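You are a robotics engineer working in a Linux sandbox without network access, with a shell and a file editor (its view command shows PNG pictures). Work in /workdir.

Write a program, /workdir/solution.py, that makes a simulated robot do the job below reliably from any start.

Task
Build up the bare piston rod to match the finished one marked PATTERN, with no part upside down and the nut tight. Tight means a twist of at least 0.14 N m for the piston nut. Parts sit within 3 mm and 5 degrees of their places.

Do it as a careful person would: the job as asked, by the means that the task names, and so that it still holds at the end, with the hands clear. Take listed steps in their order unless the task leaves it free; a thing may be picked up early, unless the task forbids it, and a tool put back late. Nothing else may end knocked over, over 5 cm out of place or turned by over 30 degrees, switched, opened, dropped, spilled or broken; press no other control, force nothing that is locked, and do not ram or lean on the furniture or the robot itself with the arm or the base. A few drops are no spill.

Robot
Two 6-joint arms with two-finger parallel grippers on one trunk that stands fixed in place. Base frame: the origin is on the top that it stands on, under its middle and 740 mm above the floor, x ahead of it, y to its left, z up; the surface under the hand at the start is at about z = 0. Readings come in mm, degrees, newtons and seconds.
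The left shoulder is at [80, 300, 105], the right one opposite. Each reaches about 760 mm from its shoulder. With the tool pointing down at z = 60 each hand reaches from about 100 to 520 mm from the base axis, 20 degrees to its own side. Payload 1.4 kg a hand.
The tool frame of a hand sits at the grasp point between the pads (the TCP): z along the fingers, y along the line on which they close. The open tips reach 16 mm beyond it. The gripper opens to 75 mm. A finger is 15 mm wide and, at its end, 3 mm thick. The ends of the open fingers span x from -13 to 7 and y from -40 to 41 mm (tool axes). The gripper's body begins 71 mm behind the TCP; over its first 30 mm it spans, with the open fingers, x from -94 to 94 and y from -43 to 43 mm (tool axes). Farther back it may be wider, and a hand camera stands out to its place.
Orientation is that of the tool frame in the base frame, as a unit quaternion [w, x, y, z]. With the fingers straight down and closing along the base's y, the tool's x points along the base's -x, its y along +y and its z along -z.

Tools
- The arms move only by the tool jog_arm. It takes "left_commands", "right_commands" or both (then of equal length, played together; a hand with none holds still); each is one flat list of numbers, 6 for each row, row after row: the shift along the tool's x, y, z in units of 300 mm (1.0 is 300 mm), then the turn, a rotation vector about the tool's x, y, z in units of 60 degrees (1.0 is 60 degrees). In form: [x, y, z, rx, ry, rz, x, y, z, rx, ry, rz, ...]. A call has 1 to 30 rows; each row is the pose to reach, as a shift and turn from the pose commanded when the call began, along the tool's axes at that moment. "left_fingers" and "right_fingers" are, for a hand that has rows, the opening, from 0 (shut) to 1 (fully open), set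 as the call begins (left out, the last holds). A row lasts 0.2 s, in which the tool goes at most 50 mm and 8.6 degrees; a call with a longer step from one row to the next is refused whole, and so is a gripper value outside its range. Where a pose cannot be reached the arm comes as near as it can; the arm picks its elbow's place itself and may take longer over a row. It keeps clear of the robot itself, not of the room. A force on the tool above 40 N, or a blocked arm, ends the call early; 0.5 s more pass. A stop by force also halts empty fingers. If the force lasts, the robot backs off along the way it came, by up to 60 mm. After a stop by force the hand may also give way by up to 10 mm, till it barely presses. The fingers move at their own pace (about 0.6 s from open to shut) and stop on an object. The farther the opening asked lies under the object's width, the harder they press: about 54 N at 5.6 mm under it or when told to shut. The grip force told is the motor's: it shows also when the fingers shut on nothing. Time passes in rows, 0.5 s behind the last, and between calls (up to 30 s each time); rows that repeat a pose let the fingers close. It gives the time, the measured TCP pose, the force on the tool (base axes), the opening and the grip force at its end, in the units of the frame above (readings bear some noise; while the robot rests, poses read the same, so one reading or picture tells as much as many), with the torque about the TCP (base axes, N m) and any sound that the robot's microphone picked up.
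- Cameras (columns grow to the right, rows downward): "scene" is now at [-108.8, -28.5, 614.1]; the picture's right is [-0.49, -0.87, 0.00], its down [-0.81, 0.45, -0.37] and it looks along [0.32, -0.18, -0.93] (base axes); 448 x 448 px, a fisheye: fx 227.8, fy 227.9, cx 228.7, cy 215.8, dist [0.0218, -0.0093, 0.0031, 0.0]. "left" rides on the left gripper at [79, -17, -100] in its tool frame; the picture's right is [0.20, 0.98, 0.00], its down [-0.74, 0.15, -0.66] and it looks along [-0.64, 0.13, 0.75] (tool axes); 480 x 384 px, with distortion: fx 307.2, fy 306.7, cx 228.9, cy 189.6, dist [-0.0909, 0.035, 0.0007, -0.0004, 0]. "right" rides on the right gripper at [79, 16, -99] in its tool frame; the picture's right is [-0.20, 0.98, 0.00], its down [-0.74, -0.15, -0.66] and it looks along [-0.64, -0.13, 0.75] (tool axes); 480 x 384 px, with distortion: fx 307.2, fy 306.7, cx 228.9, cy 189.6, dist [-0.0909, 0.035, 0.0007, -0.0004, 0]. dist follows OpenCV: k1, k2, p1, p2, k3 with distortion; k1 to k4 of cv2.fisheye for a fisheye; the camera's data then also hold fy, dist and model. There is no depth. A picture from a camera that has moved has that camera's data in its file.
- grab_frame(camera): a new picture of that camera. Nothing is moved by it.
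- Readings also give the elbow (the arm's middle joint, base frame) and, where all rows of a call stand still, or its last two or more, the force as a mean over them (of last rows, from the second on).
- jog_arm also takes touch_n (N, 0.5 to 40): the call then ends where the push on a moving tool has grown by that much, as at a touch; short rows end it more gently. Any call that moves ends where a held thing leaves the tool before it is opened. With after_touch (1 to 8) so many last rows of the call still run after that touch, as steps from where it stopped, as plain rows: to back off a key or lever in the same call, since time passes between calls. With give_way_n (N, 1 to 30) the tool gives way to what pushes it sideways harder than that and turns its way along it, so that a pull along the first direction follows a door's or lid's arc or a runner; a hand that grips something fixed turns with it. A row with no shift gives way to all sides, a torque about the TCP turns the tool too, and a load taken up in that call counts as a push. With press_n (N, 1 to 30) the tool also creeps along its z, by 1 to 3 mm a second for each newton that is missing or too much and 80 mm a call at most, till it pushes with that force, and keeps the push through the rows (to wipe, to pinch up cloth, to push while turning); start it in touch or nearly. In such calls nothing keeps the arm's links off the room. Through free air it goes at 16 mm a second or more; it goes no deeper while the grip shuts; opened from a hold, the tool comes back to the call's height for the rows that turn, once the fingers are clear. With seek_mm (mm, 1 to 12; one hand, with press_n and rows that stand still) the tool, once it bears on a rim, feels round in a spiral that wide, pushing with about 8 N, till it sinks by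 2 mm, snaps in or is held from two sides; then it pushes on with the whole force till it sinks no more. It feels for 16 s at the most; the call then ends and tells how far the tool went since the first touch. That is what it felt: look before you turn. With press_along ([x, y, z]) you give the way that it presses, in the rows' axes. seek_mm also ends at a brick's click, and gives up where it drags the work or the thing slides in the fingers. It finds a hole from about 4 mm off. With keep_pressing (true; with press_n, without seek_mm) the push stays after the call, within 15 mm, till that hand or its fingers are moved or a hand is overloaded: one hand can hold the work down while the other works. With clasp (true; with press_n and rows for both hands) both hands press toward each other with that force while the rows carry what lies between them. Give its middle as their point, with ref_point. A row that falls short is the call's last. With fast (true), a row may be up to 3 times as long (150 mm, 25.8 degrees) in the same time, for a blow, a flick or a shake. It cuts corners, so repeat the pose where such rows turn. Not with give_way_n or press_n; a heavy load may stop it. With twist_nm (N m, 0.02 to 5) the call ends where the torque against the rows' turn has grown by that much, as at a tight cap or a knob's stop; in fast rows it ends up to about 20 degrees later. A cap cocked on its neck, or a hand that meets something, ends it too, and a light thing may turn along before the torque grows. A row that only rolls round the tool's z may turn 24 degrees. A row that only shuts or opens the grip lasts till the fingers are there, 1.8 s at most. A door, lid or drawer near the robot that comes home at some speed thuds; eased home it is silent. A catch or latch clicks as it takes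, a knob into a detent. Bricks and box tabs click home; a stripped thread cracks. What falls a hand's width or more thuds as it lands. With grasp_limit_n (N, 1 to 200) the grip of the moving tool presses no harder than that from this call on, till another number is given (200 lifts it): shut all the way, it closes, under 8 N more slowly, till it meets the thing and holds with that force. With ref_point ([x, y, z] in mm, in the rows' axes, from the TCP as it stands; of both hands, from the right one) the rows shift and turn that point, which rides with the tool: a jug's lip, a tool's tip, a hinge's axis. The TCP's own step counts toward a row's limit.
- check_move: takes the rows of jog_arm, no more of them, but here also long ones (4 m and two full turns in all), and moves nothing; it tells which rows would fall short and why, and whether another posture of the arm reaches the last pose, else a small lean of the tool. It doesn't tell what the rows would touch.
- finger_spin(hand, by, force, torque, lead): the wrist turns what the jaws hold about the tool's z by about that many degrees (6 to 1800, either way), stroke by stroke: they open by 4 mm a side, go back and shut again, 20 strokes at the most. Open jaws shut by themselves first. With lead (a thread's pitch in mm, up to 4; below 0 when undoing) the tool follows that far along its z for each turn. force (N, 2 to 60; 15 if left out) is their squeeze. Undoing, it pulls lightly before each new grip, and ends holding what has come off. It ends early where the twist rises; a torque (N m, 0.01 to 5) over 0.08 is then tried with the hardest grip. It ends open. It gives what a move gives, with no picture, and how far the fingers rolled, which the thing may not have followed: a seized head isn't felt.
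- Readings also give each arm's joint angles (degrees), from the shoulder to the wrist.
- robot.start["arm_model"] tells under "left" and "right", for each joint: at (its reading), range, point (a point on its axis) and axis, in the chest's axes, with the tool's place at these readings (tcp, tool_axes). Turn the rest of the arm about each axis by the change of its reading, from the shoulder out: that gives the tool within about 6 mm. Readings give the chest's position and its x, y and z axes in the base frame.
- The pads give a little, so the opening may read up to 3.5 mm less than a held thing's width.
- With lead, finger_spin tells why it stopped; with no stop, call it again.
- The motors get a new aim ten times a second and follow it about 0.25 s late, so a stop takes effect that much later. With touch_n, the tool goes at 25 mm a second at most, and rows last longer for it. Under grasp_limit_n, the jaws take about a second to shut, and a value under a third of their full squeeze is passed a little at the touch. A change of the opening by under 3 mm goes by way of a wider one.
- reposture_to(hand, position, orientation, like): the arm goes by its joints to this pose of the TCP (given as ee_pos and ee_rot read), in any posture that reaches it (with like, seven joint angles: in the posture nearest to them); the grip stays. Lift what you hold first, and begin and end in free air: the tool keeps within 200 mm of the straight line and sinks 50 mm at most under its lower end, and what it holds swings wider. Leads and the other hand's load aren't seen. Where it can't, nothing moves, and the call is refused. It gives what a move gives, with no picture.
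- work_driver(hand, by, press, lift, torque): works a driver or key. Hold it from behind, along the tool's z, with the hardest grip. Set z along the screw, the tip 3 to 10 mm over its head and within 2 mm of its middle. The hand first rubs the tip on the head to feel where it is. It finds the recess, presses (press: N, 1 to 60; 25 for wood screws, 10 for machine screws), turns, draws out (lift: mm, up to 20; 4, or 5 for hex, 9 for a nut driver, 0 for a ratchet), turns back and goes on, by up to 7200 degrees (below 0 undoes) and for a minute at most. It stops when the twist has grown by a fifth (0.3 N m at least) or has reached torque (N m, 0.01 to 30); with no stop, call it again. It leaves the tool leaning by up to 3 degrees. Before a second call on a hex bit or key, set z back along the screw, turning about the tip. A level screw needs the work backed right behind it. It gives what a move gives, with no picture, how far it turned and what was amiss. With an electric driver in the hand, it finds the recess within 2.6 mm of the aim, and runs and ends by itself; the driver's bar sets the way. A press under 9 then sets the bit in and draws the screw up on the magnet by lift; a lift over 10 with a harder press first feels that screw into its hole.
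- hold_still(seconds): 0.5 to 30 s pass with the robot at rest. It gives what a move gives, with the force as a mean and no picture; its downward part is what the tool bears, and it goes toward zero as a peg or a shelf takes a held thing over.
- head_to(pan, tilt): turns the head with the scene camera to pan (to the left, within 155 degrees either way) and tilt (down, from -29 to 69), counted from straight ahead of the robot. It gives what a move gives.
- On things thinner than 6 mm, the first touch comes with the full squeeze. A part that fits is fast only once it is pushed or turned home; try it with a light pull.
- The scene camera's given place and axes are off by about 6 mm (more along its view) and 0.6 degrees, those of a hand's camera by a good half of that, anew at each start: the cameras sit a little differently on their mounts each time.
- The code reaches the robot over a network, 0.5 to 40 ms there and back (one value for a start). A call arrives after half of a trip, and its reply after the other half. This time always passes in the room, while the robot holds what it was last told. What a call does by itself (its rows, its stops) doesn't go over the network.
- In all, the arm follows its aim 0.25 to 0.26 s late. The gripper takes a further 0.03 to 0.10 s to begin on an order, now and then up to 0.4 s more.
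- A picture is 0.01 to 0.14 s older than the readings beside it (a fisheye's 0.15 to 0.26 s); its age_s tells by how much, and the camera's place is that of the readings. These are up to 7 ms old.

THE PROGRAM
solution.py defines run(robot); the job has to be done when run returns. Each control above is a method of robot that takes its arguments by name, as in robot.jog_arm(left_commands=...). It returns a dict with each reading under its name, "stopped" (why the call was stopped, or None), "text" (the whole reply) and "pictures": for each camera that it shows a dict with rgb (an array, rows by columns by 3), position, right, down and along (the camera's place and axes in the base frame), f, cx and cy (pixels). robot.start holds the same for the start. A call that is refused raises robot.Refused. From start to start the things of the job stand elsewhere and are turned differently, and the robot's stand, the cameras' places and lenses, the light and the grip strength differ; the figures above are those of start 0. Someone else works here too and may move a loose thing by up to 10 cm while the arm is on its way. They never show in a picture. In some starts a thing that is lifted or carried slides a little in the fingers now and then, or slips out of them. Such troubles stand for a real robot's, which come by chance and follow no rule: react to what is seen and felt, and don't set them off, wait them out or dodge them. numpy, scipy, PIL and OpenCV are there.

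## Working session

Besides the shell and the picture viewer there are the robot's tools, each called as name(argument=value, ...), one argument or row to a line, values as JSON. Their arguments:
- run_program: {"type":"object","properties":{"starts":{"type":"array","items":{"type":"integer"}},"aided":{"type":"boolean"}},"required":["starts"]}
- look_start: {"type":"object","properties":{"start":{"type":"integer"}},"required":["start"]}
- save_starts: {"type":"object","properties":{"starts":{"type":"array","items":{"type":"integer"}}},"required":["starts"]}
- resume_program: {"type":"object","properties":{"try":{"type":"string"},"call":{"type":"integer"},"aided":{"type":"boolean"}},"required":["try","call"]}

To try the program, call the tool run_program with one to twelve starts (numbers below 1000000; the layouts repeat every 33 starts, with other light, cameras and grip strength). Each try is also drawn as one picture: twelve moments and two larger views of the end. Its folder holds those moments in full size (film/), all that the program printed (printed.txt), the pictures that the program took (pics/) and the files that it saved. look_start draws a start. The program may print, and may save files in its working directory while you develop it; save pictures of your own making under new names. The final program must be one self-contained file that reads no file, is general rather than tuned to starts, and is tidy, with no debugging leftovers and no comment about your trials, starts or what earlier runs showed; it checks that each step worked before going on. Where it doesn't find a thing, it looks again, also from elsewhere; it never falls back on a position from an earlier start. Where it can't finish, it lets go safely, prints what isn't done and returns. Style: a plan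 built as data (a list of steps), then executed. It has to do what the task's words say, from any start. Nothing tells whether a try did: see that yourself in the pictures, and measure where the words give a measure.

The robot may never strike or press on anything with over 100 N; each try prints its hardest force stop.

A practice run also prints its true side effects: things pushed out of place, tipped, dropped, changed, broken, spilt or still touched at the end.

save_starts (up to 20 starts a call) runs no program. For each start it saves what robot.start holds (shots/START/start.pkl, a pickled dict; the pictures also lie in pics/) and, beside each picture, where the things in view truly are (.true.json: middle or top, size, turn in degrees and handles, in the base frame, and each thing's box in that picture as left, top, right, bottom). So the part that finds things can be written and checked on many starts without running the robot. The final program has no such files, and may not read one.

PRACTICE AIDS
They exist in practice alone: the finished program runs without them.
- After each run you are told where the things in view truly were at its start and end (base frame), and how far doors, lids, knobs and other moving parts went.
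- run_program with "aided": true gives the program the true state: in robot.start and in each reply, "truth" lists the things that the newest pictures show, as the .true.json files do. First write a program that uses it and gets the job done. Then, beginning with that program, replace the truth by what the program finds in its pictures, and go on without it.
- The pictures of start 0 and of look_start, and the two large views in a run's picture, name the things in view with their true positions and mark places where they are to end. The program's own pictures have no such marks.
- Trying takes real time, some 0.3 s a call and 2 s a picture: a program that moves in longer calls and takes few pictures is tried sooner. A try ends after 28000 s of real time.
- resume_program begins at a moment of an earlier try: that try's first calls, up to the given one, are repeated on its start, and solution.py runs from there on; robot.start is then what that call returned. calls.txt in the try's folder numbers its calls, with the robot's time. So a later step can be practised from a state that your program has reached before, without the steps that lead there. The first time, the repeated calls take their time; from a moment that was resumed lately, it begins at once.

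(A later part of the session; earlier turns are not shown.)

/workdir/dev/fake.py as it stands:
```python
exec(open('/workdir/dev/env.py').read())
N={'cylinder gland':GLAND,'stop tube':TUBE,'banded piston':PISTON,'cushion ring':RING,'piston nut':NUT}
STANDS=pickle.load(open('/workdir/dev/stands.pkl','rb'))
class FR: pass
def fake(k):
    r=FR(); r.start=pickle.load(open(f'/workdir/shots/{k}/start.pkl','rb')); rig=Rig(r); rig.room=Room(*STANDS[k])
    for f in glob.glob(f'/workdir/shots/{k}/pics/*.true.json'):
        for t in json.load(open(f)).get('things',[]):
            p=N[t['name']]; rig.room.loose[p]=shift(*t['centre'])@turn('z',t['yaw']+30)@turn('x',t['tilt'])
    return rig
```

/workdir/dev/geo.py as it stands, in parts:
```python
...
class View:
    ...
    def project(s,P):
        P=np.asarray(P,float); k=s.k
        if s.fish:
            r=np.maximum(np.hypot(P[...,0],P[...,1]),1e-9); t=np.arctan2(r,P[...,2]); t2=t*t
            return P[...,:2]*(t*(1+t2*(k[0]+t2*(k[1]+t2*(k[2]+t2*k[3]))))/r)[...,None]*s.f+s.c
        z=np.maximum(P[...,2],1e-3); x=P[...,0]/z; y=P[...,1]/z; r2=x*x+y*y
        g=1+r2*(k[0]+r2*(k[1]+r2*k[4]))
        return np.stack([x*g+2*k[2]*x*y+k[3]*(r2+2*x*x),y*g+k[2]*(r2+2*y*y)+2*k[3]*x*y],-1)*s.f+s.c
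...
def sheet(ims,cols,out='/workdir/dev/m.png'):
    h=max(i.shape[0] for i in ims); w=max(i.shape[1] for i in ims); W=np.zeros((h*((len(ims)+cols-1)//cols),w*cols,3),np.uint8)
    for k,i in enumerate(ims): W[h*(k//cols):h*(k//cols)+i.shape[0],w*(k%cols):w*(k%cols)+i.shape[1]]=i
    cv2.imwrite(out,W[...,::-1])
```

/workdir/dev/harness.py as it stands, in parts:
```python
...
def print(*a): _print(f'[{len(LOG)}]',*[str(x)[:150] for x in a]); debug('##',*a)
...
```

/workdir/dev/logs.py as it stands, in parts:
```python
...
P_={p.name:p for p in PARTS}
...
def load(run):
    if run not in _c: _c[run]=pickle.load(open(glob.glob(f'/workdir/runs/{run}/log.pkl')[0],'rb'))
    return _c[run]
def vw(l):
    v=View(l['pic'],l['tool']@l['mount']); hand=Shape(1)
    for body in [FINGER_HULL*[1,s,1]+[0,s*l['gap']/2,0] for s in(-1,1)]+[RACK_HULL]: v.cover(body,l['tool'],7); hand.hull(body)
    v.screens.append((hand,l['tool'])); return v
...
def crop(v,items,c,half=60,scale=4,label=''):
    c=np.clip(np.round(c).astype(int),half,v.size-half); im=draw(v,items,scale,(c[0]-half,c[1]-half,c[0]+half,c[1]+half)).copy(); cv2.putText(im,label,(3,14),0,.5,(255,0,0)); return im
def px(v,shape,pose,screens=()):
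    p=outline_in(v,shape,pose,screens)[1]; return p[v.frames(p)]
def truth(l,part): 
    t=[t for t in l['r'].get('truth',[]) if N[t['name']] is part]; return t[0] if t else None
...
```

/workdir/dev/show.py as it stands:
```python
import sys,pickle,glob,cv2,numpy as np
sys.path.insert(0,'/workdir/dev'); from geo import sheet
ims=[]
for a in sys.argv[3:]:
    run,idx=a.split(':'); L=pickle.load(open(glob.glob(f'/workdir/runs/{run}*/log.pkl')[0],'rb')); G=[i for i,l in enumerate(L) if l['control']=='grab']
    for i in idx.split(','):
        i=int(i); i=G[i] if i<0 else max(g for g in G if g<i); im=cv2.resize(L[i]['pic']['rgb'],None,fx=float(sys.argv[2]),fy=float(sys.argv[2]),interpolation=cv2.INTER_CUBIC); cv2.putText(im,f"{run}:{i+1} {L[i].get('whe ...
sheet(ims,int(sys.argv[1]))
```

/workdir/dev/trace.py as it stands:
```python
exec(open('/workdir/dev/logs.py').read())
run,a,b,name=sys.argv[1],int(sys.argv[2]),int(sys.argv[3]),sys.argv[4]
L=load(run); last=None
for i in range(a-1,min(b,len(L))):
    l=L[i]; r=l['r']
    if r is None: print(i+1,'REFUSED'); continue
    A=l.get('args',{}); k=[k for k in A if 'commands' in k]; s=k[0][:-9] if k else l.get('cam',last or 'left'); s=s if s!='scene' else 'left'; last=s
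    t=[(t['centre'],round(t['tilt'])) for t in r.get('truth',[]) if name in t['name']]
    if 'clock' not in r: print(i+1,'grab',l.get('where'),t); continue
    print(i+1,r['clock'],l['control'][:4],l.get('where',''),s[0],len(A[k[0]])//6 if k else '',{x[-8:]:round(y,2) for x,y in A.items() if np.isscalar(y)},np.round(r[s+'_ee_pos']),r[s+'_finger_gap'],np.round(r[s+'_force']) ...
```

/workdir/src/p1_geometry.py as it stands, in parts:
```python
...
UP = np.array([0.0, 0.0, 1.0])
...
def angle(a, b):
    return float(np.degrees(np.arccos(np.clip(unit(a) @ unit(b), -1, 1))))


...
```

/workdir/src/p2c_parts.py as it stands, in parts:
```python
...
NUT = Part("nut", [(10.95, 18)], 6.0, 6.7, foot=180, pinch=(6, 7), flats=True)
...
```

run_program(
  starts=[51,52,54,65,60,45,73,64,69,77,48,46],
  aided=true,
)

```text
start 51: the program ran to its end; ended at 888 s after 540 calls; force stops 1, the hardest at 49 N; side effects: none; picture: runs/017_start51/film.png
truly, at the start (base frame, mm): cylinder gland middle [246.0, 2.0, 18.0], turned -92.0 degrees; stop tube middle [158.0, -523.0, 15.0], turned -110.0 degrees; banded piston middle [143.0, -128.0, 13.0], turned -169.0 degrees; cushion ring middle [360.0, -100.0, 6.0], turned -148.0 degrees
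truly, at the end (base frame, mm): cylinder gland middle [280.0, -175.0, 70.0], turned -64.0 degrees; stop tube middle [280.0, -175.0, 103.0], turned -117.0 degrees; banded piston middle [280.0, -175.0, 155.0], turned -24.0 degrees; cushion ring middle [280.0, -175.0, 174.0], turned -29.0 degrees; piston nut middle [280.0, -175.0, 189.0], turned 89.0 degrees
[241] put the nut on the rod: the nut is not on the rod
[262] put the nut on the rod: the nut is not where it was
[540] Done.
[540] calls 540 real 1640

start 52: the program ran to its end; ended at 268 s after 117 calls; force stops 0; side effects: none; picture: runs/017_start52/film.png
truly, at the start (base frame, mm): cylinder gland middle [291.0, 24.0, 18.0], turned -97.0 degrees; stop tube middle [429.0, -157.0, 15.0], turned 64.0 degrees; banded piston middle [359.0, -482.0, 13.0], turned -132.0 degrees; cushion ring middle [172.0, -47.0, 6.0], turned 21.0 degrees
truly, at the end (base frame, mm): cylinder gland middle [291.0, 24.0, 18.0], turned -97.0 degrees; stop tube middle [429.0, -157.0, 15.0], turned 64.0 degrees; banded piston middle [359.0, -482.0, 13.0], turned -132.0 degrees; cushion ring middle [172.0, -47.0, 6.0], turned 21.0 degrees; piston nut middle [265.0, -273.0, 9.0], turned -33.0 degrees
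[52] put the gland on the rod: the gland is not where it was
[59] put the gland on the rod: the gland is not where it was
[66] put the gland on the rod: the gland is not where it was
[73] put the gland on the rod: the gland is not where it was
[80] put the gland on the rod: the gland is not where it was
[87] put the gland on the rod: the gland is not where it was
[94] put the gland on the rod: the gland is not where it was
[101] put the gland on the rod: the gland is not where it was
[108] put the gland on the rod: the gland is not where it was
[115] put the gland on the rod: the gland is not where it was
[115] Not done: put the gland on the rod; put the stop tube on the rod; put the piston on the rod; put the cushion ring on the rod; put the nut on the rod; 
[117] calls 117 real 482

start 54: the program ran to its end; ended at 682 s after 447 calls; force stops 0; side effects: none; picture: runs/017_start54/film.png
truly, at the start (base frame, mm): cylinder gland middle [142.0, 9.0, 18.0], turned -123.0 degrees; stop tube middle [332.0, -28.0, 15.0], turned 56.0 degrees; banded piston middle [219.0, -473.0, 13.0], turned 18.0 degrees; cushion ring middle [343.0, -202.0, 6.0], turned -149.0 degrees
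truly, at the end (base frame, mm): cylinder gland middle [280.0, -125.0, 70.0], turned -27.0 degrees; stop tube middle [281.0, -125.0, 103.0], turned 79.0 degrees; banded piston middle [280.0, -125.0, 155.0], turned 143.0 degrees; cushion ring middle [280.0, -125.0, 174.0], turned -158.0 degrees; piston nut middle [280.0, -125.0, 189.0], turned -68.0 degrees
[447] Done.
[447] calls 447 real 1228

start 65: the program ran to its end; ended at 703 s after 465 calls; force stops 0; side effects: none; picture: runs/017_start65/film.png
truly, at the start (base frame, mm): cylinder gland middle [198.0, 20.0, 18.0], turned -114.0 degrees; stop tube middle [127.0, -136.0, 15.0], turned -159.0 degrees; banded piston middle [346.0, -46.0, 13.0], turned 41.0 degrees; cushion ring middle [321.0, 54.0, 6.0], turned 137.0 degrees; piston nut middle [399.0, -292.0, 9.0], turned 55.0 degrees
truly, at the end (base frame, mm): cylinder gland middle [230.0, -175.0, 70.0], turned -80.0 degrees; stop tube middle [230.0, -175.0, 103.0], turned 75.0 degrees; banded piston middle [230.0, -175.0, 155.0], turned 70.0 degrees; cushion ring middle [230.0, -175.0, 174.0], turned 160.0 degrees; piston nut middle [230.0, -175.0, 189.0], turned -51.0 degrees
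[465] Done.
[465] calls 465 real 1330

start 60: the program ran to its end; ended at 675 s after 446 calls; force stops 0; side effects: none; picture: runs/017_start60/film.png
truly, at the start (base frame, mm): cylinder gland middle [283.0, 23.0, 18.0], turned -92.0 degrees; stop tube middle [325.0, -79.0, 15.0], turned 49.0 degrees; banded piston middle [269.0, -369.0, 13.0], turned 166.0 degrees; cushion ring middle [430.0, 100.0, 6.0], turned 93.0 degrees; piston nut middle [149.0, -149.0, 9.0], turned -54.0 degrees
truly, at the end (base frame, mm): cylinder gland middle [330.0, -175.0, 70.0], turned -147.0 degrees; stop tube middle [330.0, -175.0, 103.0], turned 67.0 degrees; banded piston middle [330.0, -175.0, 155.0], turned 105.0 degrees; cushion ring middle [330.0, -175.0, 174.0], turned 80.0 degrees; piston nut middle [330.0, -175.0, 189.0], turned -21.0 degrees
[446] Done.
[446] calls 446 real 1242

start 45: the program ran to its end; ended at 515 s after 295 calls; force stops 0; side effects: none; picture: runs/017_start45/film.png
truly, at the start (base frame, mm): cylinder gland middle [297.0, 157.0, 18.0], turned -59.0 degrees; stop tube middle [259.0, -207.0, 15.0], turned -66.0 degrees; banded piston middle [514.0, 194.0, 13.0], turned 51.0 degrees; cushion ring middle [367.0, -46.0, 6.0], turned -21.0 degrees
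truly, at the end (base frame, mm): cylinder gland middle [380.0, 75.0, 70.0], turned 97.0 degrees; stop tube middle [380.0, 75.0, 103.0], turned 83.0 degrees; banded piston middle [380.0, 75.0, 155.0], turned 12.0 degrees; cushion ring middle [380.0, 75.0, 174.0], turned -13.0 degrees; piston nut middle [622.0, 34.0, 9.0], turned 90.0 degrees
[138] put the gland on the rod: the gland had stuck on the rod
[250] put the nut on the rod: the left hand cannot reach that far
[253] put the nut on the rod: the left hand cannot reach that far
[255] put the nut on the rod: the left hand cannot reach that far
[257] put the nut on the rod: the left hand cannot reach that far
[259] put the nut on the rod: the left hand cannot reach that far
[261] put the nut on the rod: the left hand cannot reach that far
[263] put the nut on the rod: the left hand cannot reach that far
[265] put the nut on the rod: the left hand cannot reach that far
[288] put the nut on the rod: the nut is not on the rod
[293] put the nut on the rod: no hand gets at the nut
[293] Not done: put the nut on the rod; screw the nut tight; compare the rod with the PATTERN
[295] calls 295 real 1016

start 73: the program ran to its end; ended at 729 s after 447 calls; force stops 0; side effects: none; picture: runs/017_start73/film.png
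truly, at the start (base frame, mm): cylinder gland middle [273.0, 181.0, 18.0], turned -69.0 degrees; stop tube middle [287.0, -209.0, 15.0], turned 2.0 degrees; banded piston middle [315.0, -29.0, 13.0], turned 149.0 degrees; cushion ring middle [276.0, 54.0, 6.0], turned -119.0 degrees; piston nut middle [419.0, -63.0, 9.0], turned 26.0 degrees
truly, at the end (base frame, mm): cylinder gland middle [380.0, 75.0, 70.0], turned 141.0 degrees; stop tube middle [380.0, 75.0, 103.0], turned 32.0 degrees; banded piston middle [380.0, 75.0, 155.0], turned 42.0 degrees; cushion ring middle [380.0, 75.0, 174.0], turned 146.0 degrees; piston nut middle [380.0, 75.0, 189.0], turned 35.0 degrees
[57] put the gland on the rod: the gland is not where it was
[61] put the gland on the rod: the gland is not where it was
[114] put the gland on the rod: the right hand cannot reach that far
[225] put the nut on the rod: the left hand cannot reach that far
[447] Done.
[447] calls 447 real 1345

start 64: the program ran to its end; ended at 372 s after 150 calls; force stops 0; side effects: none; picture: runs/017_start64/film.png
truly, at the start (base frame, mm): cylinder gland middle [169.0, 161.0, 18.0], turned -77.0 degrees; stop tube middle [150.0, 67.0, 15.0], turned 98.0 degrees; banded piston middle [313.0, 99.0, 13.0], turned 66.0 degrees; cushion ring middle [94.0, 39.0, 6.0], turned 21.0 degrees; piston nut middle [379.0, -272.0, 9.0], turned -20.0 degrees
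truly, at the end (base frame, mm): cylinder gland middle [529.0, 31.0, 18.0], turned -16.0 degrees; stop tube middle [207.0, 101.0, 15.0], turned 101.0 degrees; banded piston middle [313.0, 99.0, 13.0], turned 66.0 degrees; cushion ring middle [94.0, 39.0, 6.0], turned 21.0 degrees
[76] put the gland on the rod: the right arm was stopped on its way: stopped in row 10 (right hand): the held thing left the tool; the commanded pose is no
[86] put the gland on the rod: the gland is not where it was
[93] put the gland on the rod: the gland is not where it was
[101] put the gland on the rod: the gland is not where it was
[109] put the gland on the rod: the gland is not where it was
[117] put the gland on the rod: the gland is not where it was
[125] put the gland on the rod: the gland is not where it was
[133] put the gland on the rod: the gland is not where it was
[140] put the gland on the rod: the gland is not where it was
[148] put the gland on the rod: the gland is not where it was
[148] Not done: put the gland on the rod; put the stop tube on the rod; put the piston on the rod; put the cushion ring on the rod; put the nut on the rod; 
[150] calls 150 real 623

start 69: the program ran to its end; ended at 728 s after 462 calls; force stops 0; side effects: none; picture: runs/017_start69/film.png
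truly, at the start (base frame, mm): cylinder gland middle [297.0, 217.0, 18.0], turned -96.0 degrees; stop tube middle [189.0, -33.0, 15.0], turned 75.0 degrees; banded piston middle [323.0, -228.0, 13.0], turned -153.0 degrees; cushion ring middle [419.0, 327.0, 6.0], turned 142.0 degrees; piston nut middle [236.0, -302.0, 9.0], turned 3.0 degrees
truly, at the end (base frame, mm): cylinder gland middle [330.0, 25.0, 70.0], turned 73.0 degrees; stop tube middle [330.0, 25.0, 103.0], turned 63.0 degrees; banded piston middle [330.0, 25.0, 155.0], turned -93.0 degrees; cushion ring middle [330.0, 25.0, 174.0], turned -167.0 degrees; piston nut middle [330.0, 25.0, 189.0], turned 165.0 degrees
[462] Done.
[462] calls 462 real 1416

start 77: the program ran to its end; ended at 721 s after 461 calls; force stops 0; side effects: none; picture: runs/017_start77/film.png
truly, at the start (base frame, mm): cylinder gland middle [410.0, 114.0, 18.0], turned -95.0 degrees; stop tube middle [224.0, -204.0, 15.0], turned -144.0 degrees; banded piston middle [149.0, -78.0, 13.0], turned -56.0 degrees; cushion ring middle [449.0, -36.0, 6.0], turned -12.0 degrees; piston nut middle [436.0, -300.0, 9.0], turned 14.0 degrees
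truly, at the end (base frame, mm): cylinder gland middle [330.0, -75.0, 70.0], turned -75.0 degrees; stop tube middle [330.0, -75.0, 103.0], turned -133.0 degrees; banded piston middle [330.0, -75.0, 155.0], turned -80.0 degrees; cushion ring middle [330.0, -75.0, 174.0], turned -18.0 degrees; piston nut middle [330.0, -75.0, 189.0], turned 165.0 degrees
[461] Done.
[461] calls 461 real 1276

start 48: the program ran to its end; ended at 919 s after 437 calls; force stops 0; side effects: none; picture: runs/017_start48/film.png
truly, at the start (base frame, mm): cylinder gland middle [250.0, 69.0, 18.0], turned -94.0 degrees; stop tube middle [202.0, -85.0, 15.0], turned 7.0 degrees; banded piston middle [509.0, -159.0, 13.0], turned 37.0 degrees; cushion ring middle [353.0, -24.0, 6.0], turned -10.0 degrees; piston nut middle [249.0, -254.0, 9.0], turned -154.0 degrees
truly, at the end (base frame, mm): cylinder gland middle [330.0, -125.0, 70.0], turned -56.0 degrees; stop tube middle [330.0, -125.0, 103.0], turned 121.0 degrees; banded piston middle [330.0, -125.0, 155.0], turned 12.0 degrees; cushion ring middle [330.0, -125.0, 174.0], turned 116.0 degrees; piston nut middle [396.0, 111.0, 10.0], turned 84.0 degrees
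[63] put the gland on the rod: the right arm was stopped on its way: stopped in row 27 (right hand): the arm was blocked; the commanded pose is now the mea
[160] put the piston on the rod: the right arm was stopped on its way: stopped in row 14 (right hand): the held thing left the tool; the commanded pose is n
[202] put the cushion ring on the rod: the cushion ring is not where it was
[207] put the cushion ring on the rod: the cushion ring is not where it was
[258] put the nut on the rod: the nut does not go onto the rod
[283] put the nut on the rod: the nut is not on the rod
[299] put the nut on the rod: the nut is not where it was
[325] put the nut on the rod: the nut is not where it was
[341] put the nut on the rod: the nut is not where it was
[355] put the nut on the rod: the nut is not where it was
[371] put the nut on the rod: the nut is not where it was
[395] put the nut on the rod: the nut is not where it was
[411] put the nut on the rod: the nut is not where it was
[435] put the nut on the rod: the nut is not where it was
[435] Not done: put the nut on the rod; screw the nut tight; compare the rod with the PATTERN
[437] calls 437 real 1654

start 46: the program ran to its end; ended at 690 s after 438 calls; force stops 0; side effects: none; picture: runs/017_start46/film.png
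truly, at the start (base frame, mm): cylinder gland middle [406.0, 90.0, 18.0], turned -97.0 degrees; stop tube middle [366.0, -281.0, 15.0], turned 149.0 degrees; banded piston middle [428.0, -137.0, 13.0], turned -52.0 degrees; cushion ring middle [207.0, -4.0, 6.0], turned 6.0 degrees; piston nut middle [344.0, 28.0, 9.0], turned -18.0 degrees
truly, at the end (base frame, mm): cylinder gland middle [330.0, -75.0, 70.0], turned 176.0 degrees; stop tube middle [330.0, -75.0, 103.0], turned -175.0 degrees; banded piston middle [330.0, -75.0, 155.0], turned -58.0 degrees; cushion ring middle [330.0, -75.0, 174.0], turned 125.0 degrees; piston nut middle [330.0, -75.0, 189.0], turned 65.0 degrees
[438] Done.
[438] calls 438 real 1342
```

```bash
cd /workdir/runs && sed -n 1,200p 017_start52/debug.txt | cut -c1-200 | sed -n 1,26p; echo ======64; grep -n "" 017_start64/debug.txt | cut -c1-230 | sed -n 8,45p
```

```text
[36] side view 0.61 1.0 [ 27.1 -12.9   2.4   0.4  -0.8   0.1]
[36] compare gland 0.87 0.54
[36] compare stop tube 0.73 0.29
[36] compare piston 0.44 -0.08
[36] compare cushion ring 0.75 -0.32
[36] compare nut 0.47 -0.75
[49] pick gland left 18.86 -15 [301.6  22.2  15.4] [-0.  0. -1.]
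[52] lying gland 0.06 [305.9  32.7  25.6]
[52] ## put the gland on the rod: the gland is not where it was
[52]    trouble [('gland', 291.0, 24.0, 18.0, 180), ('stop ', 429.0, -157.0, 15.0, 0), ('pisto', 359.0, -482.0, 13.0, 0), ('cushi', 172.0, -47.0, 6.0, 0), ('nut', 265.0, -273.0, 9.0, 0)]
[57] pick gland left 18.86 -15 [301.3  22.   15.8] [-0.  0. -1.]
[59] lying gland 0.04 [312.4  29.9  24.7]
[59] ## put the gland on the rod: the gland is not where it was
[59]    trouble [('gland', 291.0, 24.0, 18.0, 180), ('stop ', 429.0, -157.0, 15.0, 0), ('pisto', 359.0, -482.0, 13.0, 0), ('cushi', 172.0, -47.0, 6.0, 0), ('nut', 265.0, -273.0, 9.0, 0)]
[64] pick gland left 18.86 -15 [301.8  22.1  16.7] [-0.  0. -1.]
[66] lying gland 0.03 [312.6  25.9  22. ]
[66] ## put the gland on the rod: the gland is not where it was
[66]    trouble [('gland', 291.0, 24.0, 18.0, 180), ('stop ', 429.0, -157.0, 15.0, 0), ('pisto', 359.0, -482.0, 13.0, 0), ('cushi', 172.0, -47.0, 6.0, 0), ('nut', 265.0, -273.0, 9.0, 0)]
[71] pick gland left 18.86 -15 [301.5  22.2  16.1] [-0.  0. -1.]
[73] lying gland 0.03 [313.1  26.4  21.7]
[73] ## put the gland on the rod: the gland is not where it was
[73]    trouble [('gland', 291.0, 24.0, 18.0, 180), ('stop ', 429.0, -157.0, 15.0, 0), ('pisto', 359.0, -482.0, 13.0, 0), ('cushi', 172.0, -47.0, 6.0, 0), ('nut', 265.0, -273.0, 9.0, 0)]
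[78] pick gland left 18.86 -15 [300.5  22.7  17.1] [-0. -0. -1.]
[80] lying gland 0.04 [309.9  28.4  25.2]
[80] ## put the gland on the rod: the gland is not where it was
[80]    trouble [('gland', 291.0, 24.0, 18.0, 180), ('stop ', 429.0, -157.0, 15.0, 0), ('pisto', 359.0, -482.0, 13.0, 0), ('cushi', 172.0, -47.0, 6.0, 0), ('nut', 265.0, -273.0, 9.0, 0)]
======64
8:[51] lying piston 0.04 [307.  114.4  22.1]
9:[54]    seen again 0.65 [0.3 0.2 0.2] [0.2, 0.1, -1.0]
10:[59]    seen again 0.64 [ 0.4  0.1 -0.1] [-1.9, 0.4, 0.6]
11:[62] in hand gland 0.66 [-0.5 -0.2  0.2] 0.2 53.4
12:[62] handover 46.2 [ 390.3 -210.   192.6]
13:[64] in hand gland 0.69 [-0.1  0.   0. ] 0.1 53.4
14:[66] taker sees 0.7 [ 6.6 -1.1  2.7 -0.   0.1 -0.2]
15:[68] taker sees 0.58 [-0.7  1.2  0.4 -0.9  0.1  0.1]
16:[74] in hand gland 0.66 [-0.1 -0.1 -1.6] 3.0 45.4
17:[76] ## put the gland on the rod: the right arm was stopped on its way: stopped in row 10 (right hand): the held thing left the tool; the commanded pose is now the measured one
18:[76]    trouble [('gland', 529.0, 31.0, 18.0, 180), ('stop ', 207.0, 101.0, 15.0, 0), ('pisto', 313.0, 99.0, 13.0, 0), ('cushi', 94.0, 39.0, 6.0, 0), ('nut', 379.0, -272.0, 9.0, 0)]
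19:[83] pick gland left 18.86 30 [537.   30.3  14. ] [ 0.  0. -1.]
20:[86] lying gland 0.01 [544.7  32.3  28.1]
21:[86] ## put the gland on the rod: the gland is not where it was
22:[86]    trouble [('gland', 529.0, 31.0, 18.0, 180), ('stop ', 207.0, 101.0, 15.0, 0), ('pisto', 313.0, 99.0, 13.0, 0), ('cushi', 94.0, 39.0, 6.0, 0), ('nut', 379.0, -272.0, 9.0, 0)]
23:[91] pick gland left 18.86 30 [537.   33.7  17. ] [-0. -0. -1.]
24:[93] lying gland 0.01 [543.2  35.   27.6]
25:[93] ## put the gland on the rod: the gland is not where it was
26:[93]    trouble [('gland', 529.0, 31.0, 18.0, 180), ('stop ', 207.0, 101.0, 15.0, 0), ('pisto', 313.0, 99.0, 13.0, 0), ('cushi', 94.0, 39.0, 6.0, 0)]
27:[98] pick gland left 18.86 30 [537.1  31.   14.4] [ 0. -0. -1.]
28:[101] lying gland 0.01 [542.   32.6  28.6]
29:[101] ## put the gland on the rod: the gland is not where it was
30:[101]    trouble [('gland', 529.0, 31.0, 18.0, 180), ('stop ', 207.0, 101.0, 15.0, 0), ('pisto', 313.0, 99.0, 13.0, 0), ('cushi', 94.0, 39.0, 6.0, 0)]
31:[107] pick gland left 18.86 30 [537.3  33.7  17.3] [-0. -0. -1.]
32:[109] lying gland 0.01 [538.4  32.4  25.5]
33:[109] ## put the gland on the rod: the gland is not where it was
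34:[109]    trouble [('gland', 529.0, 31.0, 18.0, 180), ('stop ', 207.0, 101.0, 15.0, 0), ('pisto', 313.0, 99.0, 13.0, 0), ('cushi', 94.0, 39.0, 6.0, 0)]
35:[114] pick gland left 18.86 30 [536.6  30.3  13.5] [ 0.  0. -1.]
36:[117] lying gland 0.01 [544.6  32.6  27.9]
37:[117] ## put the gland on the rod: the gland is not where it was
38:[117]    trouble [('gland', 529.0, 31.0, 18.0, 180), ('stop ', 207.0, 101.0, 15.0, 0), ('pisto', 313.0, 99.0, 13.0, 0), ('cushi', 94.0, 39.0, 6.0, 0)]
39:[123] pick gland left 18.86 30 [537.   33.9  16.7] [-0. -0. -1.]
40:[125] lying gland 0.01 [542.   32.1  29.7]
41:[125] ## put the gland on the rod: the gland is not where it was
42:[125]    trouble [('gland', 529.0, 31.0, 18.0, 180), ('stop ', 207.0, 101.0, 15.0, 0), ('pisto', 313.0, 99.0, 13.0, 0), ('cushi', 94.0, 39.0, 6.0, 0)]
43:[130] pick gland left 18.86 30 [536.9  29.6  13.3] [ 0. -0. -1.]
44:[133] lying gland 0.0 [545.4  32.9  27.8]
45:[133] ## put the gland on the rod: the gland is not where it was
```

```bash
cd /workdir && python dev/show.py 3 1 017_start52:52,57,59 017_start64:83,86,93
```

```text
(no output)
```

View /workdir/dev/m.png

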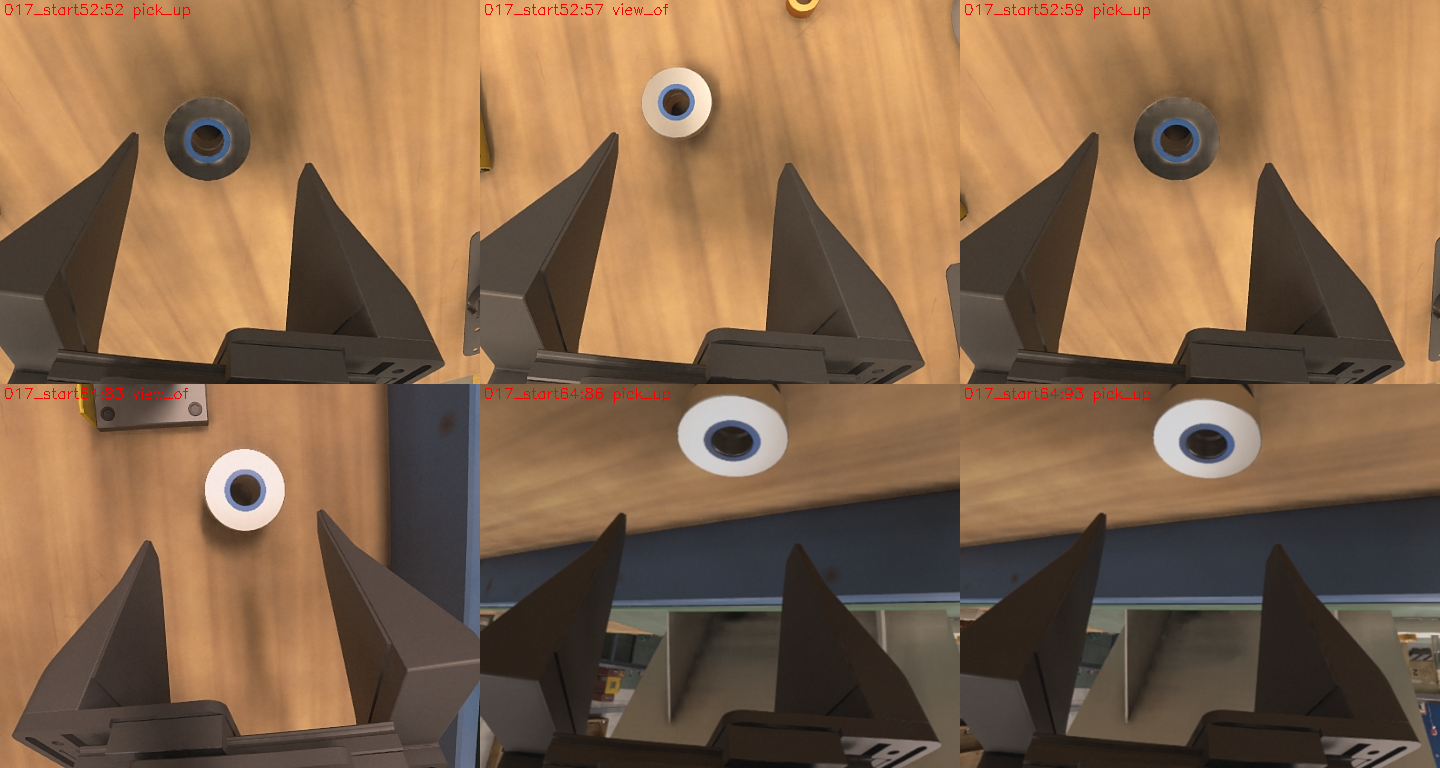

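```bash
cd /workdir/runs && f(){ echo "===== $1"; awk -v a=$2 -v b=$3 '{n=substr($1,2)+0; if(n>=a&&n<=b)print}' 017_start$1/debug.txt | cut -c1-210; }; f 45 75 140; f 45 238 253; f 45 265 293; f 51 215 241
```

```text
===== 45
[75] taker sees 0.66 [ 0.8 -0.4 -0.3 -0.3 -0.5 -0.1]
[82] in hand gland 0.62 [-3.  -1.2  7.4] 3.2 45.2
[85] in hand gland 0.65 [ 0.1  0.2 -0. ] 0.6 45.2
[85] rod 0.56 [ 0.3 -0.1 -0.6 -0.1  0.3  0.1]
[92] in hand gland 0.62 [-1.  -0.1  0.8] 0.5 45.2
[92] again 0.56 [ 0.1 -1.1 -0.3  0.9 -0.   0.1]
[98]    push 137.0 138.44 [ 0.9  1.2 -0.3 -0.4] [2.7, 0.4, -1.1] 
[99]    push 126.0 128.36 [ 0.3  3.3 -0.4 -1. ] [2.8, 2.1, -3.0] 
[100]    push 115.0 118.93 [ 0.1  3.5 -0.4 -0.7] [1.0, 1.9, -0.6] 
[101]    push 104.0 105.36 [-0.5  0.7 -0.1 -0.2] [-1.2, 5.0, -2.4] 
[102]    push 93.0 91.14 [-0.7  0.1  0.3  0.1] [-0.5, 4.0, -3.4] 
[103]    push 80.0 83.78 [ 0.4  0.9 -0.4 -0.7] [1.2, 0.7, 2.3] 
[106]    push -1.0 65.07 [ 2.1  5.9 -1.4 -3.4] [-2.8, 0.7, 0.7] nd): the force on the tool change
[107]    press 64.08 [ 2.2  8.9 -1.9 -4.9] [2.7, -2.2, 5.3]
[108] in hand gland 0.57 [ 2.5  0.  -2.9] 1.8 45.0
[109]    push -1.0 67.51 [ 2.7 10.9 -3.7 -9.3] [-0.4, -1.2, 0.9] d): the force on the tool changed
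[110]    press 66.7 [ 2.8 11.6 -4.  -9.9] [2.4, -1.7, 6.5]
[111] in hand gland 0.59 [ 0.8 -0.1 -0.7] 0.9 45.0
[112]    push -1.0 69.04 [  2.9  11.6  -4.7 -10.6] [0.5, -1.4, 2.4] d): the force on the tool changed
[113]    press 68.19 [  2.8  11.9  -4.7 -11.1] [1.0, -3.6, 5.2]
[114] in hand gland 0.53 [-0.6 -0.3  0.8] 0.8 45.0
[119] side view 0.71 0.73 [-0.8 -0.8 -0.6 -0.2  0.3  0.5]
[119] on rod gland 0.06 [ 0.2 -0.3 -0.9]
[121] side view 0.73 0.73 [ 1.5 -2.4 -1.7 -0.1  0.  -0.3]
[121] on rod gland 0.04 [-0.3 -0.2 -1. ]
[123] side view 0.67 0.59 [ 1.5 -2.9 -0.8 -0.4 -0.2  0.2]
[123] on rod gland 0.03 [-0.2  0.1  1.3]
[123] along rod gland 0.6 [-0.  -1.  71.9]
[127] rod 0.47 [ 1.5  1.9 -3.2 -0.5  0.3 -0.2]
[135]    push -1.0 4.05 [-1.9 -0.5  1.  -0.2] [-0.8, 0.3, 2.2] 
[136] in hand gland 0.62 [-3.3 -0.2  1.4] 1.5 45.0
[138] ## put the gland on the rod: the gland had stuck on the rod
[138]    trouble [('gland', 380.0, 75.0, 70.0, 0), ('stop ', 259.0, -207.0, 15.0, 0), ('pisto', 514.0, 194.0, 13.0, 0), ('cushi', 367.0, -46.0, 6.0, 0)]
===== 45
[241] side view 0.76 0.79 [0.3 1.3 0.4 0.  0.4 0.2]
[241] on rod cushion ring 0.81 [-0.  -0.1  0.1]
[241] pick nut left 12.63 -35 [446.1 -97.3   9. ] [-0. -0.  1.]
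[246]    seen again 0.61 [ 0.3  0.3 -1.3] [0.5, -1.4, 0.0]
[249]    seen again 0.61 [-0.   0.2  0. ] [-3.4, 6.2, 1.2]
[250] ## put the nut on the rod: the left hand cannot reach that far
[250]    trouble [('gland', 380.0, 75.0, 70.0, 0), ('stop ', 380.0, 75.0, 103.0, 0), ('pisto', 380.0, 75.0, 155.0, 0), ('cushi', 380.0, 75.0, 174.0, 0), ('nut', 449.0, -94.0, 9.0, 0)]
[253] ## put the nut on the rod: the left hand cannot reach that far
[253]    trouble [('gland', 380.0, 75.0, 70.0, 0), ('stop ', 380.0, 75.0, 103.0, 0), ('pisto', 380.0, 75.0, 155.0, 0), ('cushi', 380.0, 75.0, 174.0, 0), ('nut', 440.0, -98.0, 42.0, 0)]
===== 45
[265] ## put the nut on the rod: the left hand cannot reach that far
[265]    trouble [('gland', 380.0, 75.0, 70.0, 0), ('stop ', 380.0, 75.0, 103.0, 0), ('pisto', 380.0, 75.0, 155.0, 0), ('cushi', 380.0, 75.0, 174.0, 0), ('nut', 439.0, -99.0, 42.0, 0)]
[269] in hand nut 0.85 [ 0.   0.6 -0.7] 4.0 18.2
[269] rod 0.75 [ 1.   3.3 -3.8 -0.6  0.3 -0.3]
[273] in hand nut 0.9 [ 0.1 -0.2 -0.3] 0.8 18.2
[273] again 0.63 [ 0.2 -0.2  0.1  0.1 -0.  -0.1]
[278]    push -3.0 4.85 [ 4.9 -0.4 -2.2  0.5] [0.5, -2.4, 5.2] 
[279]    seek -1.31 [10.   3.8 -5.9 -1.1] [3.3, 4.5, 6.6] 
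[284] side view 0.76 0.78 [0.  1.3 0.3 0.  0.4 0.1]
[284] on rod nut 0.09 [ 0.1  0.2 10.6]
[286] side view 0.74 0.8 [-1.1  0.2  0.5 -0.   0.5  0.1]
[286] on rod nut 0.08 [ 0.1  0.2 11.4]
[288] side view 0.75 0.78 [-0.7 -0.   0.4 -0.4  0.7 -0.6]
[288] on rod nut 0.21 [-0.2  0.3 10.8]
[288] along rod nut 0.32 [-0.3  0.6  2. ]
[288] ## put the nut on the rod: the nut is not on the rod
[288]    trouble [('gland', 380.0, 75.0, 70.0, 0), ('stop ', 380.0, 75.0, 103.0, 0), ('pisto', 380.0, 75.0, 155.0, 0), ('cushi', 380.0, 75.0, 174.0, 0)]
[293] pick nut left -31.49 -30 [623.9  28.9   8.7] [ 0. -0.  1.]
[293] ## put the nut on the rod: no hand gets at the nut
[293]    trouble [('gland', 380.0, 75.0, 70.0, 0), ('stop ', 380.0, 75.0, 103.0, 0), ('pisto', 380.0, 75.0, 155.0, 0), ('cushi', 380.0, 75.0, 174.0, 0), ('nut', 622.0, 34.0, 9.0, 0)]
[293] ## Not done: put the nut on the rod; screw the nut tight; compare the rod with the PATTERN
===== 51
[216]    seen again 0.59 [ 0.1 -0.3 -0.3] [0.4, -0.3, 0.8]
[219] in hand nut 0.89 [-0.1 -0.5 -0.6] 3.5 18.3
[222] in hand nut 0.85 [ 0.3  0.1 -0.5] 0.2 18.3
[222] rod 0.71 [ 1.1  0.6 -1.9 -0.3 -0.1 -0. ]
[226] in hand nut 0.88 [-0.3 -0.   0.2] 0.5 18.3
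[226] again 0.66 [-0.2 -0.3 -0.3  0.2  0.   0.1]
[230]    push -3.0 2.78 [ 0.9 -2.8 -0.6  1.6] [-0.2, -1.8, 5.1] 
[231]    seek 1.66 [ 1.8 -2.7 -1.6  6.6] [1.3, 2.6, 7.4] 
[232]    push -3.0 0.21 [ 2.3 -2.3 -0.   1. ] [0.2, -1.6, 12.1] 
[237] side view 0.78 0.79 [ 0.3 -1.2 -0.2 -0.2  0.2 -0.1]
[237] on rod nut 0.17 [ 0.2 -0.4  9.6]
[239] side view 0.8 0.74 [ 0.6 -1.2 -0.4 -0.4  0.2 -0.3]
[239] on rod nut 0.22 [ 0.3 -0.1 10.2]
[241] side view 0.79 0.83 [-0.  -0.2  0.2 -0.   0.1  0.4]
[241] on rod nut 0.28 [ 0.1  0.1 10.7]
[241] along rod nut 0.21 [-0.1  0.  11.2]
[241] ## put the nut on the rod: the nut is not on the rod
[241]    trouble [('gland', 280.0, -175.0, 70.0, 0), ('stop ', 280.0, -175.0, 103.0, 0), ('pisto', 280.0, -175.0, 155.0, 0), ('cushi', 280.0, -175.0, 174.0, 0), ('nut', 335.0, -57.0, 10.0, 90)]
```

```bash
cd /workdir/runs && for d in 017_start*; do echo "== $d"; awk '/pick nut/{p=1} /strokes/{p=0} p' $d/debug.txt | grep -E "push|seek|press|on rod|##" | cut -c1-130 | head -9; done; cd ..; python dev/trace.py 017_start51 223 235 nut;  python dev/trace.py 017_start45 270 282 nut
```

```text
== 017_start45
[250] ## put the nut on the rod: the left hand cannot reach that far
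[253] ## put the nut on the rod: the left hand cannot reach that far
[255] ## put the nut on the rod: the left hand cannot reach that far
[257] ## put the nut on the rod: the left hand cannot reach that far
[259] ## put the nut on the rod: the left hand cannot reach that far
[261] ## put the nut on the rod: the left hand cannot reach that far
[263] ## put the nut on the rod: the left hand cannot reach that far
[265] ## put the nut on the rod: the left hand cannot reach that far
[278]    push -3.0 4.85 [ 4.9 -0.4 -2.2  0.5] [0.5, -2.4, 5.2] 
== 017_start46
[222]    push -3.0 -2.54 [ 0.1 -0.3 -0.1 -0.1] [-0.4, -2.3, 3.5] 
[227] on rod nut 0.48 [0.6 0.3 9.4]
[229] on rod nut 0.56 [-0.4  0.1 10.7]
== 017_start48
[253]    push -3.0 5.32 [-0.1 -1.4 -0.2  0.8] [-1.8, -1.3, -0.9] d): the force on the tool changed
[254]    seek 4.08 [ 0.8 -4.5 -3.5  4.9] [-2.6, 0.5, 10.1] 
[255]    push -3.0 2.8 [ 0.5 -4.6 -0.5  2. ] [-2.3, -0.8, 14.0] 
[256]    seek 3.31 [ 6.2 -3.6  0.1 -0.5] [-1.0, 3.2, 8.8] 
[257]    push -3.0 3.05 [ 5.1 -1.4 -1.8  0.8] [2.5, 0.6, 10.8] 
[258]    seek 3.2 [ 6.5 -1.  -0.8 -0.7] [2.3, 3.3, 7.1] 
[258] ## put the nut on the rod: the nut does not go onto the rod
[273]    push -3.0 2.63 [ 2.6 -3.5 -1.   1.9] [1.6, -2.4, 7.6] 
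[274]    seek 0.84 [-4.9 -9.  -3.9  5.2] [0.1, -0.4, 9.9] 
== 017_start51
[230]    push -3.0 2.78 [ 0.9 -2.8 -0.6  1.6] [-0.2, -1.8, 5.1] 
[231]    seek 1.66 [ 1.8 -2.7 -1.6  6.6] [1.3, 2.6, 7.4] 
[232]    push -3.0 0.21 [ 2.3 -2.3 -0.   1. ] [0.2, -1.6, 12.1] 
[237] on rod nut 0.17 [ 0.2 -0.4  9.6]
[239] on rod nut 0.22 [ 0.3 -0.1 10.2]
[241] on rod nut 0.28 [ 0.1  0.1 10.7]
[241] ## put the nut on the rod: the nut is not on the rod
[262] ## put the nut on the rod: the nut is not where it was
[300]    push -3.0 5.76 [ 0.4 -2.1 -1.3  0.4] [0.8, -1.0, -0.4] d): the force on the tool changed
== 017_start52
== 017_start54
[220]    push -3.0 2.44 [-0.1 -0.3 -0.2  0.5] [0.7, -1.8, -2.3] d): the force on the tool changed
[221]    seek -0.02 [-1.1 -1.  -2.1  3.7] [-4.0, 2.5, 11.6] 
[226] on rod nut 0.53 [ 0.4 -0.4  9.8]
[228] on rod nut 0.47 [-0.1  0.4  9.6]
== 017_start60
[224]    push -3.0 2.57 [-0.3 -1.7 -0.1  0.6] [-0.2, -0.2, -1.5] d): the force on the tool changed
[225]    seek -0.93 [-1.8 -2.5 -3.8  4.7] [-0.8, 3.9, 11.4] 
[230] on rod nut 0.54 [-0.2  0.3 10. ]
[232] on rod nut 0.5 [-0.1 -0.3  9.8]
== 017_start64
== 017_start65
[248]    push -3.0 -1.83 [ 0.9  0.6 -0.5 -0.1] [-3.5, 0.3, 6.8] 
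[253] on rod nut 0.41 [-0.2  0.4 10. ]
[255] on rod nut 0.54 [-0.3 -0.5 10.6]
[257] on rod nut 0.58 [0.  0.3 9.5]
== 017_start69
[235]    push -3.0 1.8 [ 0.7 -0.6 -0.6  0.9] [2.5, -2.4, 3.9] 
[236]    seek -4.11 [ 0.7 -1.6 -3.1  5.1] [-2.1, -12.0, 11.2] 
[241] on rod nut 0.53 [-0.2  0.1 10.7]
[243] on rod nut 0.5 [ 1.6 -0.2  9.7]
== 017_start73
[225] ## put the nut on the rod: the left hand cannot reach that far
[236]    push -3.0 -1.0 [-0.3  0.  -0.2 -0.1] [2.0, 1.2, 3.8] 
[241] on rod nut 0.52 [ 0.1  0.2 10.9]
[243] on rod nut 0.48 [0.1 0.  9.5]
== 017_start77
[244]    push -3.0 3.53 [ 1.8 -2.9 -0.9  1.7] [1.2, -0.4, 5.4] 
[245]    seek -1.6 [ 0.8  1.1 -0.1  5.2] [1.8, -1.0, 8.8] 
[250] on rod nut 0.57 [-0.5  0.7  9.9]
[252] on rod nut 0.64 [-0.1 -0.2 11.2]
223 409.3 jog_  r 4 {} [ 282. -174.  227.] 18.3 [ 1. -0.  1.] [([280.0, -172.0, 217.0], 4)]  
224 410.0 jog_  r 1 {} [ 283. -177.  227.] 18.3 [-0.  0. -1.] [([281.0, -175.0, 217.0], 4)]  
225 410.8 jog_  r 1 {} [ 283. -177.  220.] 18.3 [ 0. -1.  0.] [([281.0, -176.0, 210.0], 4)]  
226 grab line_up [([281.0, -176.0, 210.0], 4)]
227 411.7 jog_  r 1 {} [ 283. -176.  217.] 18.3 [ 2. -0.  2.] [([280.0, -174.0, 207.0], 4)]  
228 412.5 jog_  r 1 {} [ 283. -176.  217.] 18.3 [-1. -0. -0.] [([280.0, -174.0, 207.0], 4)]  
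229 413.2 jog_  r 1 {} [ 283. -176.  218.] 18.3 [0. 0. 0.] [([281.0, -174.0, 208.0], 4)]  
230 414.5 jog_  r 4 {'touch_n': 9} [ 284. -174.  214.] 18.3 [-0. -2.  5.] [([282.0, -172.0, 204.0], 6)]  
231 431.5 jog_  r 5 {'press_n': 8, 'seek_mm': 4} [ 282. -176.  212.] 18.3 [1. 3. 7.] [([281.0, -171.0, 205.0], 12)]  
232 433.0 jog_  r 5 {'touch_n': 9} [ 282. -174.  211.] 18.3 [ 0. -2. 12.] [([281.0, -170.0, 204.0], 6)]  
233 433.9 jog_  r 1 {'_limit_n': 200, '_fingers': 0.41} [ 276. -184.  193.] 31.2 [ 0. -0.  1.] [([327.0, -64.0, 16.0], 88)]  
234 435.5 jog_  r 5 {} [ 281. -177.  224.] 31.2 [0. 1. 0.] [([335.0, -57.0, 10.0], 90)]  
235 436.6 jog_  r 1 {'_limit_n': 200, '_fingers': 1.0} [ 281. -177.  224.] 74.8 [-0.  0. -1.] [([335.0, -57.0, 10.0], 90)]  
270 457.8 jog_  l 5 {} [380.  87. 221.] 18.2 [ 1. -4.  1.] [([379.0, 77.0, 215.0], 3)]  
271 458.6 jog_  l 1 {} [381.  86. 222.] 18.2 [-1.  2. -1.] [([380.0, 76.0, 216.0], 3)]  
272 459.5 jog_  l 2 {} [382.  86. 212.] 18.2 [ 0. -2.  1.] [([381.0, 76.0, 207.0], 4)]  
273 grab line_up [([381.0, 76.0, 207.0], 4)]
274 460.6 jog_  l 1 {} [382.  86. 212.] 18.2 [-1.  2. -2.] [([382.0, 77.0, 206.0], 4)]  
275 461.3 jog_  l 1 {} [382.  84. 213.] 18.2 [-1.  1. -1.] [([382.0, 76.0, 207.0], 4)]  
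276 462.1 jog_  l 1 {} [381.  86. 210.] 18.2 [ 0. -2.  1.] [([381.0, 78.0, 204.0], 4)]  
277 462.8 jog_  l 1 {} [381.  86. 211.] 18.2 [-0.  1. -1.] [([381.0, 77.0, 206.0], 4)]  
278 464.1 jog_  l 4 {'touch_n': 9} [386.  87. 209.] 18.2 [ 0. -2.  5.] [([385.0, 77.0, 204.0], 7)]  
279 481.0 jog_  l 5 {'press_n': 8, 'seek_mm': 4} [388.  91. 202.] 18.2 [3. 4. 7.] [([390.0, 85.0, 200.0], 11)]  
280 482.0 jog_  l 1 {'_limit_n': 200, '_fingers': 0.41} [380.  81. 187.] 31.2 [1. 1. 0.] [([620.0, 42.0, 14.0], 43)]  
281 483.5 jog_  l 5 {} [381.  84. 216.] 31.2 [-0. -0. -1.] [([622.0, 34.0, 9.0], 0)]  
282 484.5 jog_  l 1 {'_limit_n': 200, '_fingers': 1.0} [381.  84. 217.] 75.0 [-0. -2.  0.] [([622.0, 34.0, 9.0], 0)]  
```

```bash
cd /workdir && cat > dev/t44.py <<'E'
exec(open('/workdir/dev/logs.py').read())
for d in sorted(glob.glob('/workdir/runs/017_*')):
    L=load(d.split('/')[-1]); 
    for name in ('nut','cushion ring','piston','stop tube'):
      out=[]
      for i,l in enumerate(L):
        if l['control']=='grab' and l.get('part')==name and l.get('where') in('pick_up','come_over_rod','line_up'):
            t=truth(l,P_[name]); P=l['tool']@l['held']
            out.append(f"{l['where'][:4]} est {angle(P[:3,2],UP):.1f} (y{np.degrees(l['held'][1,2]):+.1f} p{np.degrees(np.arcsin(l['held'][0,2])):.1f}) true {t and t['tilt']}")
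      if name in('nut',) or d.endswith('54'): print(d[-2:],name,' | '.join(out[:3]))
print(t)
E
python dev/t44.py
```

```text
45 nut come est 0.2 (y-0.0 p35.2) true 1 | line est 0.7 (y-0.1 p39.2) true 4
46 nut pick est 0.0 (y-0.0 p35.3) true 0 | come est 0.1 (y+0.7 p36.2) true 2 | line est 0.7 (y+0.9 p37.0) true 2
48 nut pick est 0.1 (y+0.0 p34.9) true 1 | come est 0.4 (y-1.3 p35.2) true 0 | line est 0.7 (y-0.5 p39.7) true 4
51 nut pick est 0.4 (y+0.0 p35.2) true 0 | come est 0.2 (y+1.0 p38.5) true 4 | line est 0.7 (y+0.9 p38.7) true 4
52 nut 
54 nut pick est 0.4 (y+0.0 p29.6) true 0 | come est 0.4 (y-0.5 p28.9) true 2 | line est 0.5 (y-0.2 p28.2) true 2
54 cushion ring pick est 0.1 (y+0.0 p35.1) true 0 | come est 0.4 (y+0.4 p35.2) true 0 | line est 0.0 (y-0.3 p35.8) true 1
54 piston pick est 1.2 (y+0.0 p34.7) true 2 | come est 2.6 (y+0.1 p34.6) true 3 | line est 0.6 (y-0.2 p34.8) true 0
54 stop tube pick est 0.6 (y-0.0 p35.2) true 0 | come est 0.3 (y+0.4 p35.8) true 1 | line est 0.5 (y+0.5 p35.8) true 0
60 nut pick est 1.1 (y+0.0 p24.2) true 0 | come est 0.1 (y-0.9 p23.8) true 1 | line est 0.7 (y-1.1 p23.7) true 2
64 nut 
65 nut pick est 0.5 (y+0.0 p35.2) true 0 | come est 0.2 (y-1.3 p37.2) true 2 | line est 1.3 (y-1.8 p37.8) true 2
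69 nut pick est 0.6 (y-0.0 p35.4) true 0 | come est 0.4 (y-0.9 p36.7) true 2 | line est 0.1 (y-1.2 p37.1) true 2
73 nut come est 3.0 (y-0.0 p35.4) true 3 | line est 0.6 (y+0.7 p36.3) true 1
77 nut pick est 0.1 (y-0.0 p34.8) true 0 | come est 0.2 (y-0.1 p38.8) true 4 | line est 0.2 (y-0.4 p39.2) true 4
{'name': 'stop tube', 'centre': [330.0, -74.0, 213.0], 'size': [34.0, 34.0, 30.0], 'yaw': -133.0, 'tilt': 0, 'foot_top_z': [197.0, 228.0]}
```

```bash
cd /workdir && cat > dev/t45.py <<'E'
exec(open('/workdir/dev/logs.py').read())
ims=[]
for run in ('017_start51','017_start77','017_start45','017_start54'):
    L=load(run); G=[l for l in L if l['control']=='grab' and l.get('part')=='nut' and l.get('where') in('pick_up','come_over_rod','line_up')]
    l0=G[0]; l=[g for g in G if g['where']=='line_up'][0]; v=vw(l)
    P0=l['tool']@l0['held']; P=l['tool']@l['held']; c=v.project([0,0,0],P)
    ims+=[crop(v,[],c,40,4,run),crop(v,[(px(v,NUT.shape,P),(255,0,0))],c,40,4,'fit'),crop(v,[(px(v,NUT.shape,P0),(0,255,0))],c,40,4,'as gripped')]
sheet(ims,3)
E
python dev/t45.py; grep -n "def draw" -A12 dev/geo.py | head -30
```

```text
133:def draw(view,items,scale=3,box=None):
134-    im=cv2.resize(view.rgb,None,fx=scale,fy=scale,interpolation=cv2.INTER_CUBIC)
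135-    for uv,col in items:
136-        for u,v in uv:
137-            if abs(u)<2000 and abs(v)<2000: cv2.circle(im,(int(round(((u+.5)*scale-.5)*16)),int(round(((v+.5)*scale-.5)*16))),16,col,-1,cv2.LINE_AA,4)
138-    if box is not None: im=im[box[1]*scale:box[3]*scale,box[0]*scale:box[2]*scale]
139-    return im
140-def sheet(ims,cols,out='/workdir/dev/m.png'):
141-    h=max(i.shape[0] for i in ims); w=max(i.shape[1] for i in ims); W=np.zeros((h*((len(ims)+cols-1)//cols),w*cols,3),np.uint8)
142-    for k,i in enumerate(ims): W[h*(k//cols):h*(k//cols)+i.shape[0],w*(k%cols):w*(k%cols)+i.shape[1]]=i
143-    cv2.imwrite(out,W[...,::-1])
```

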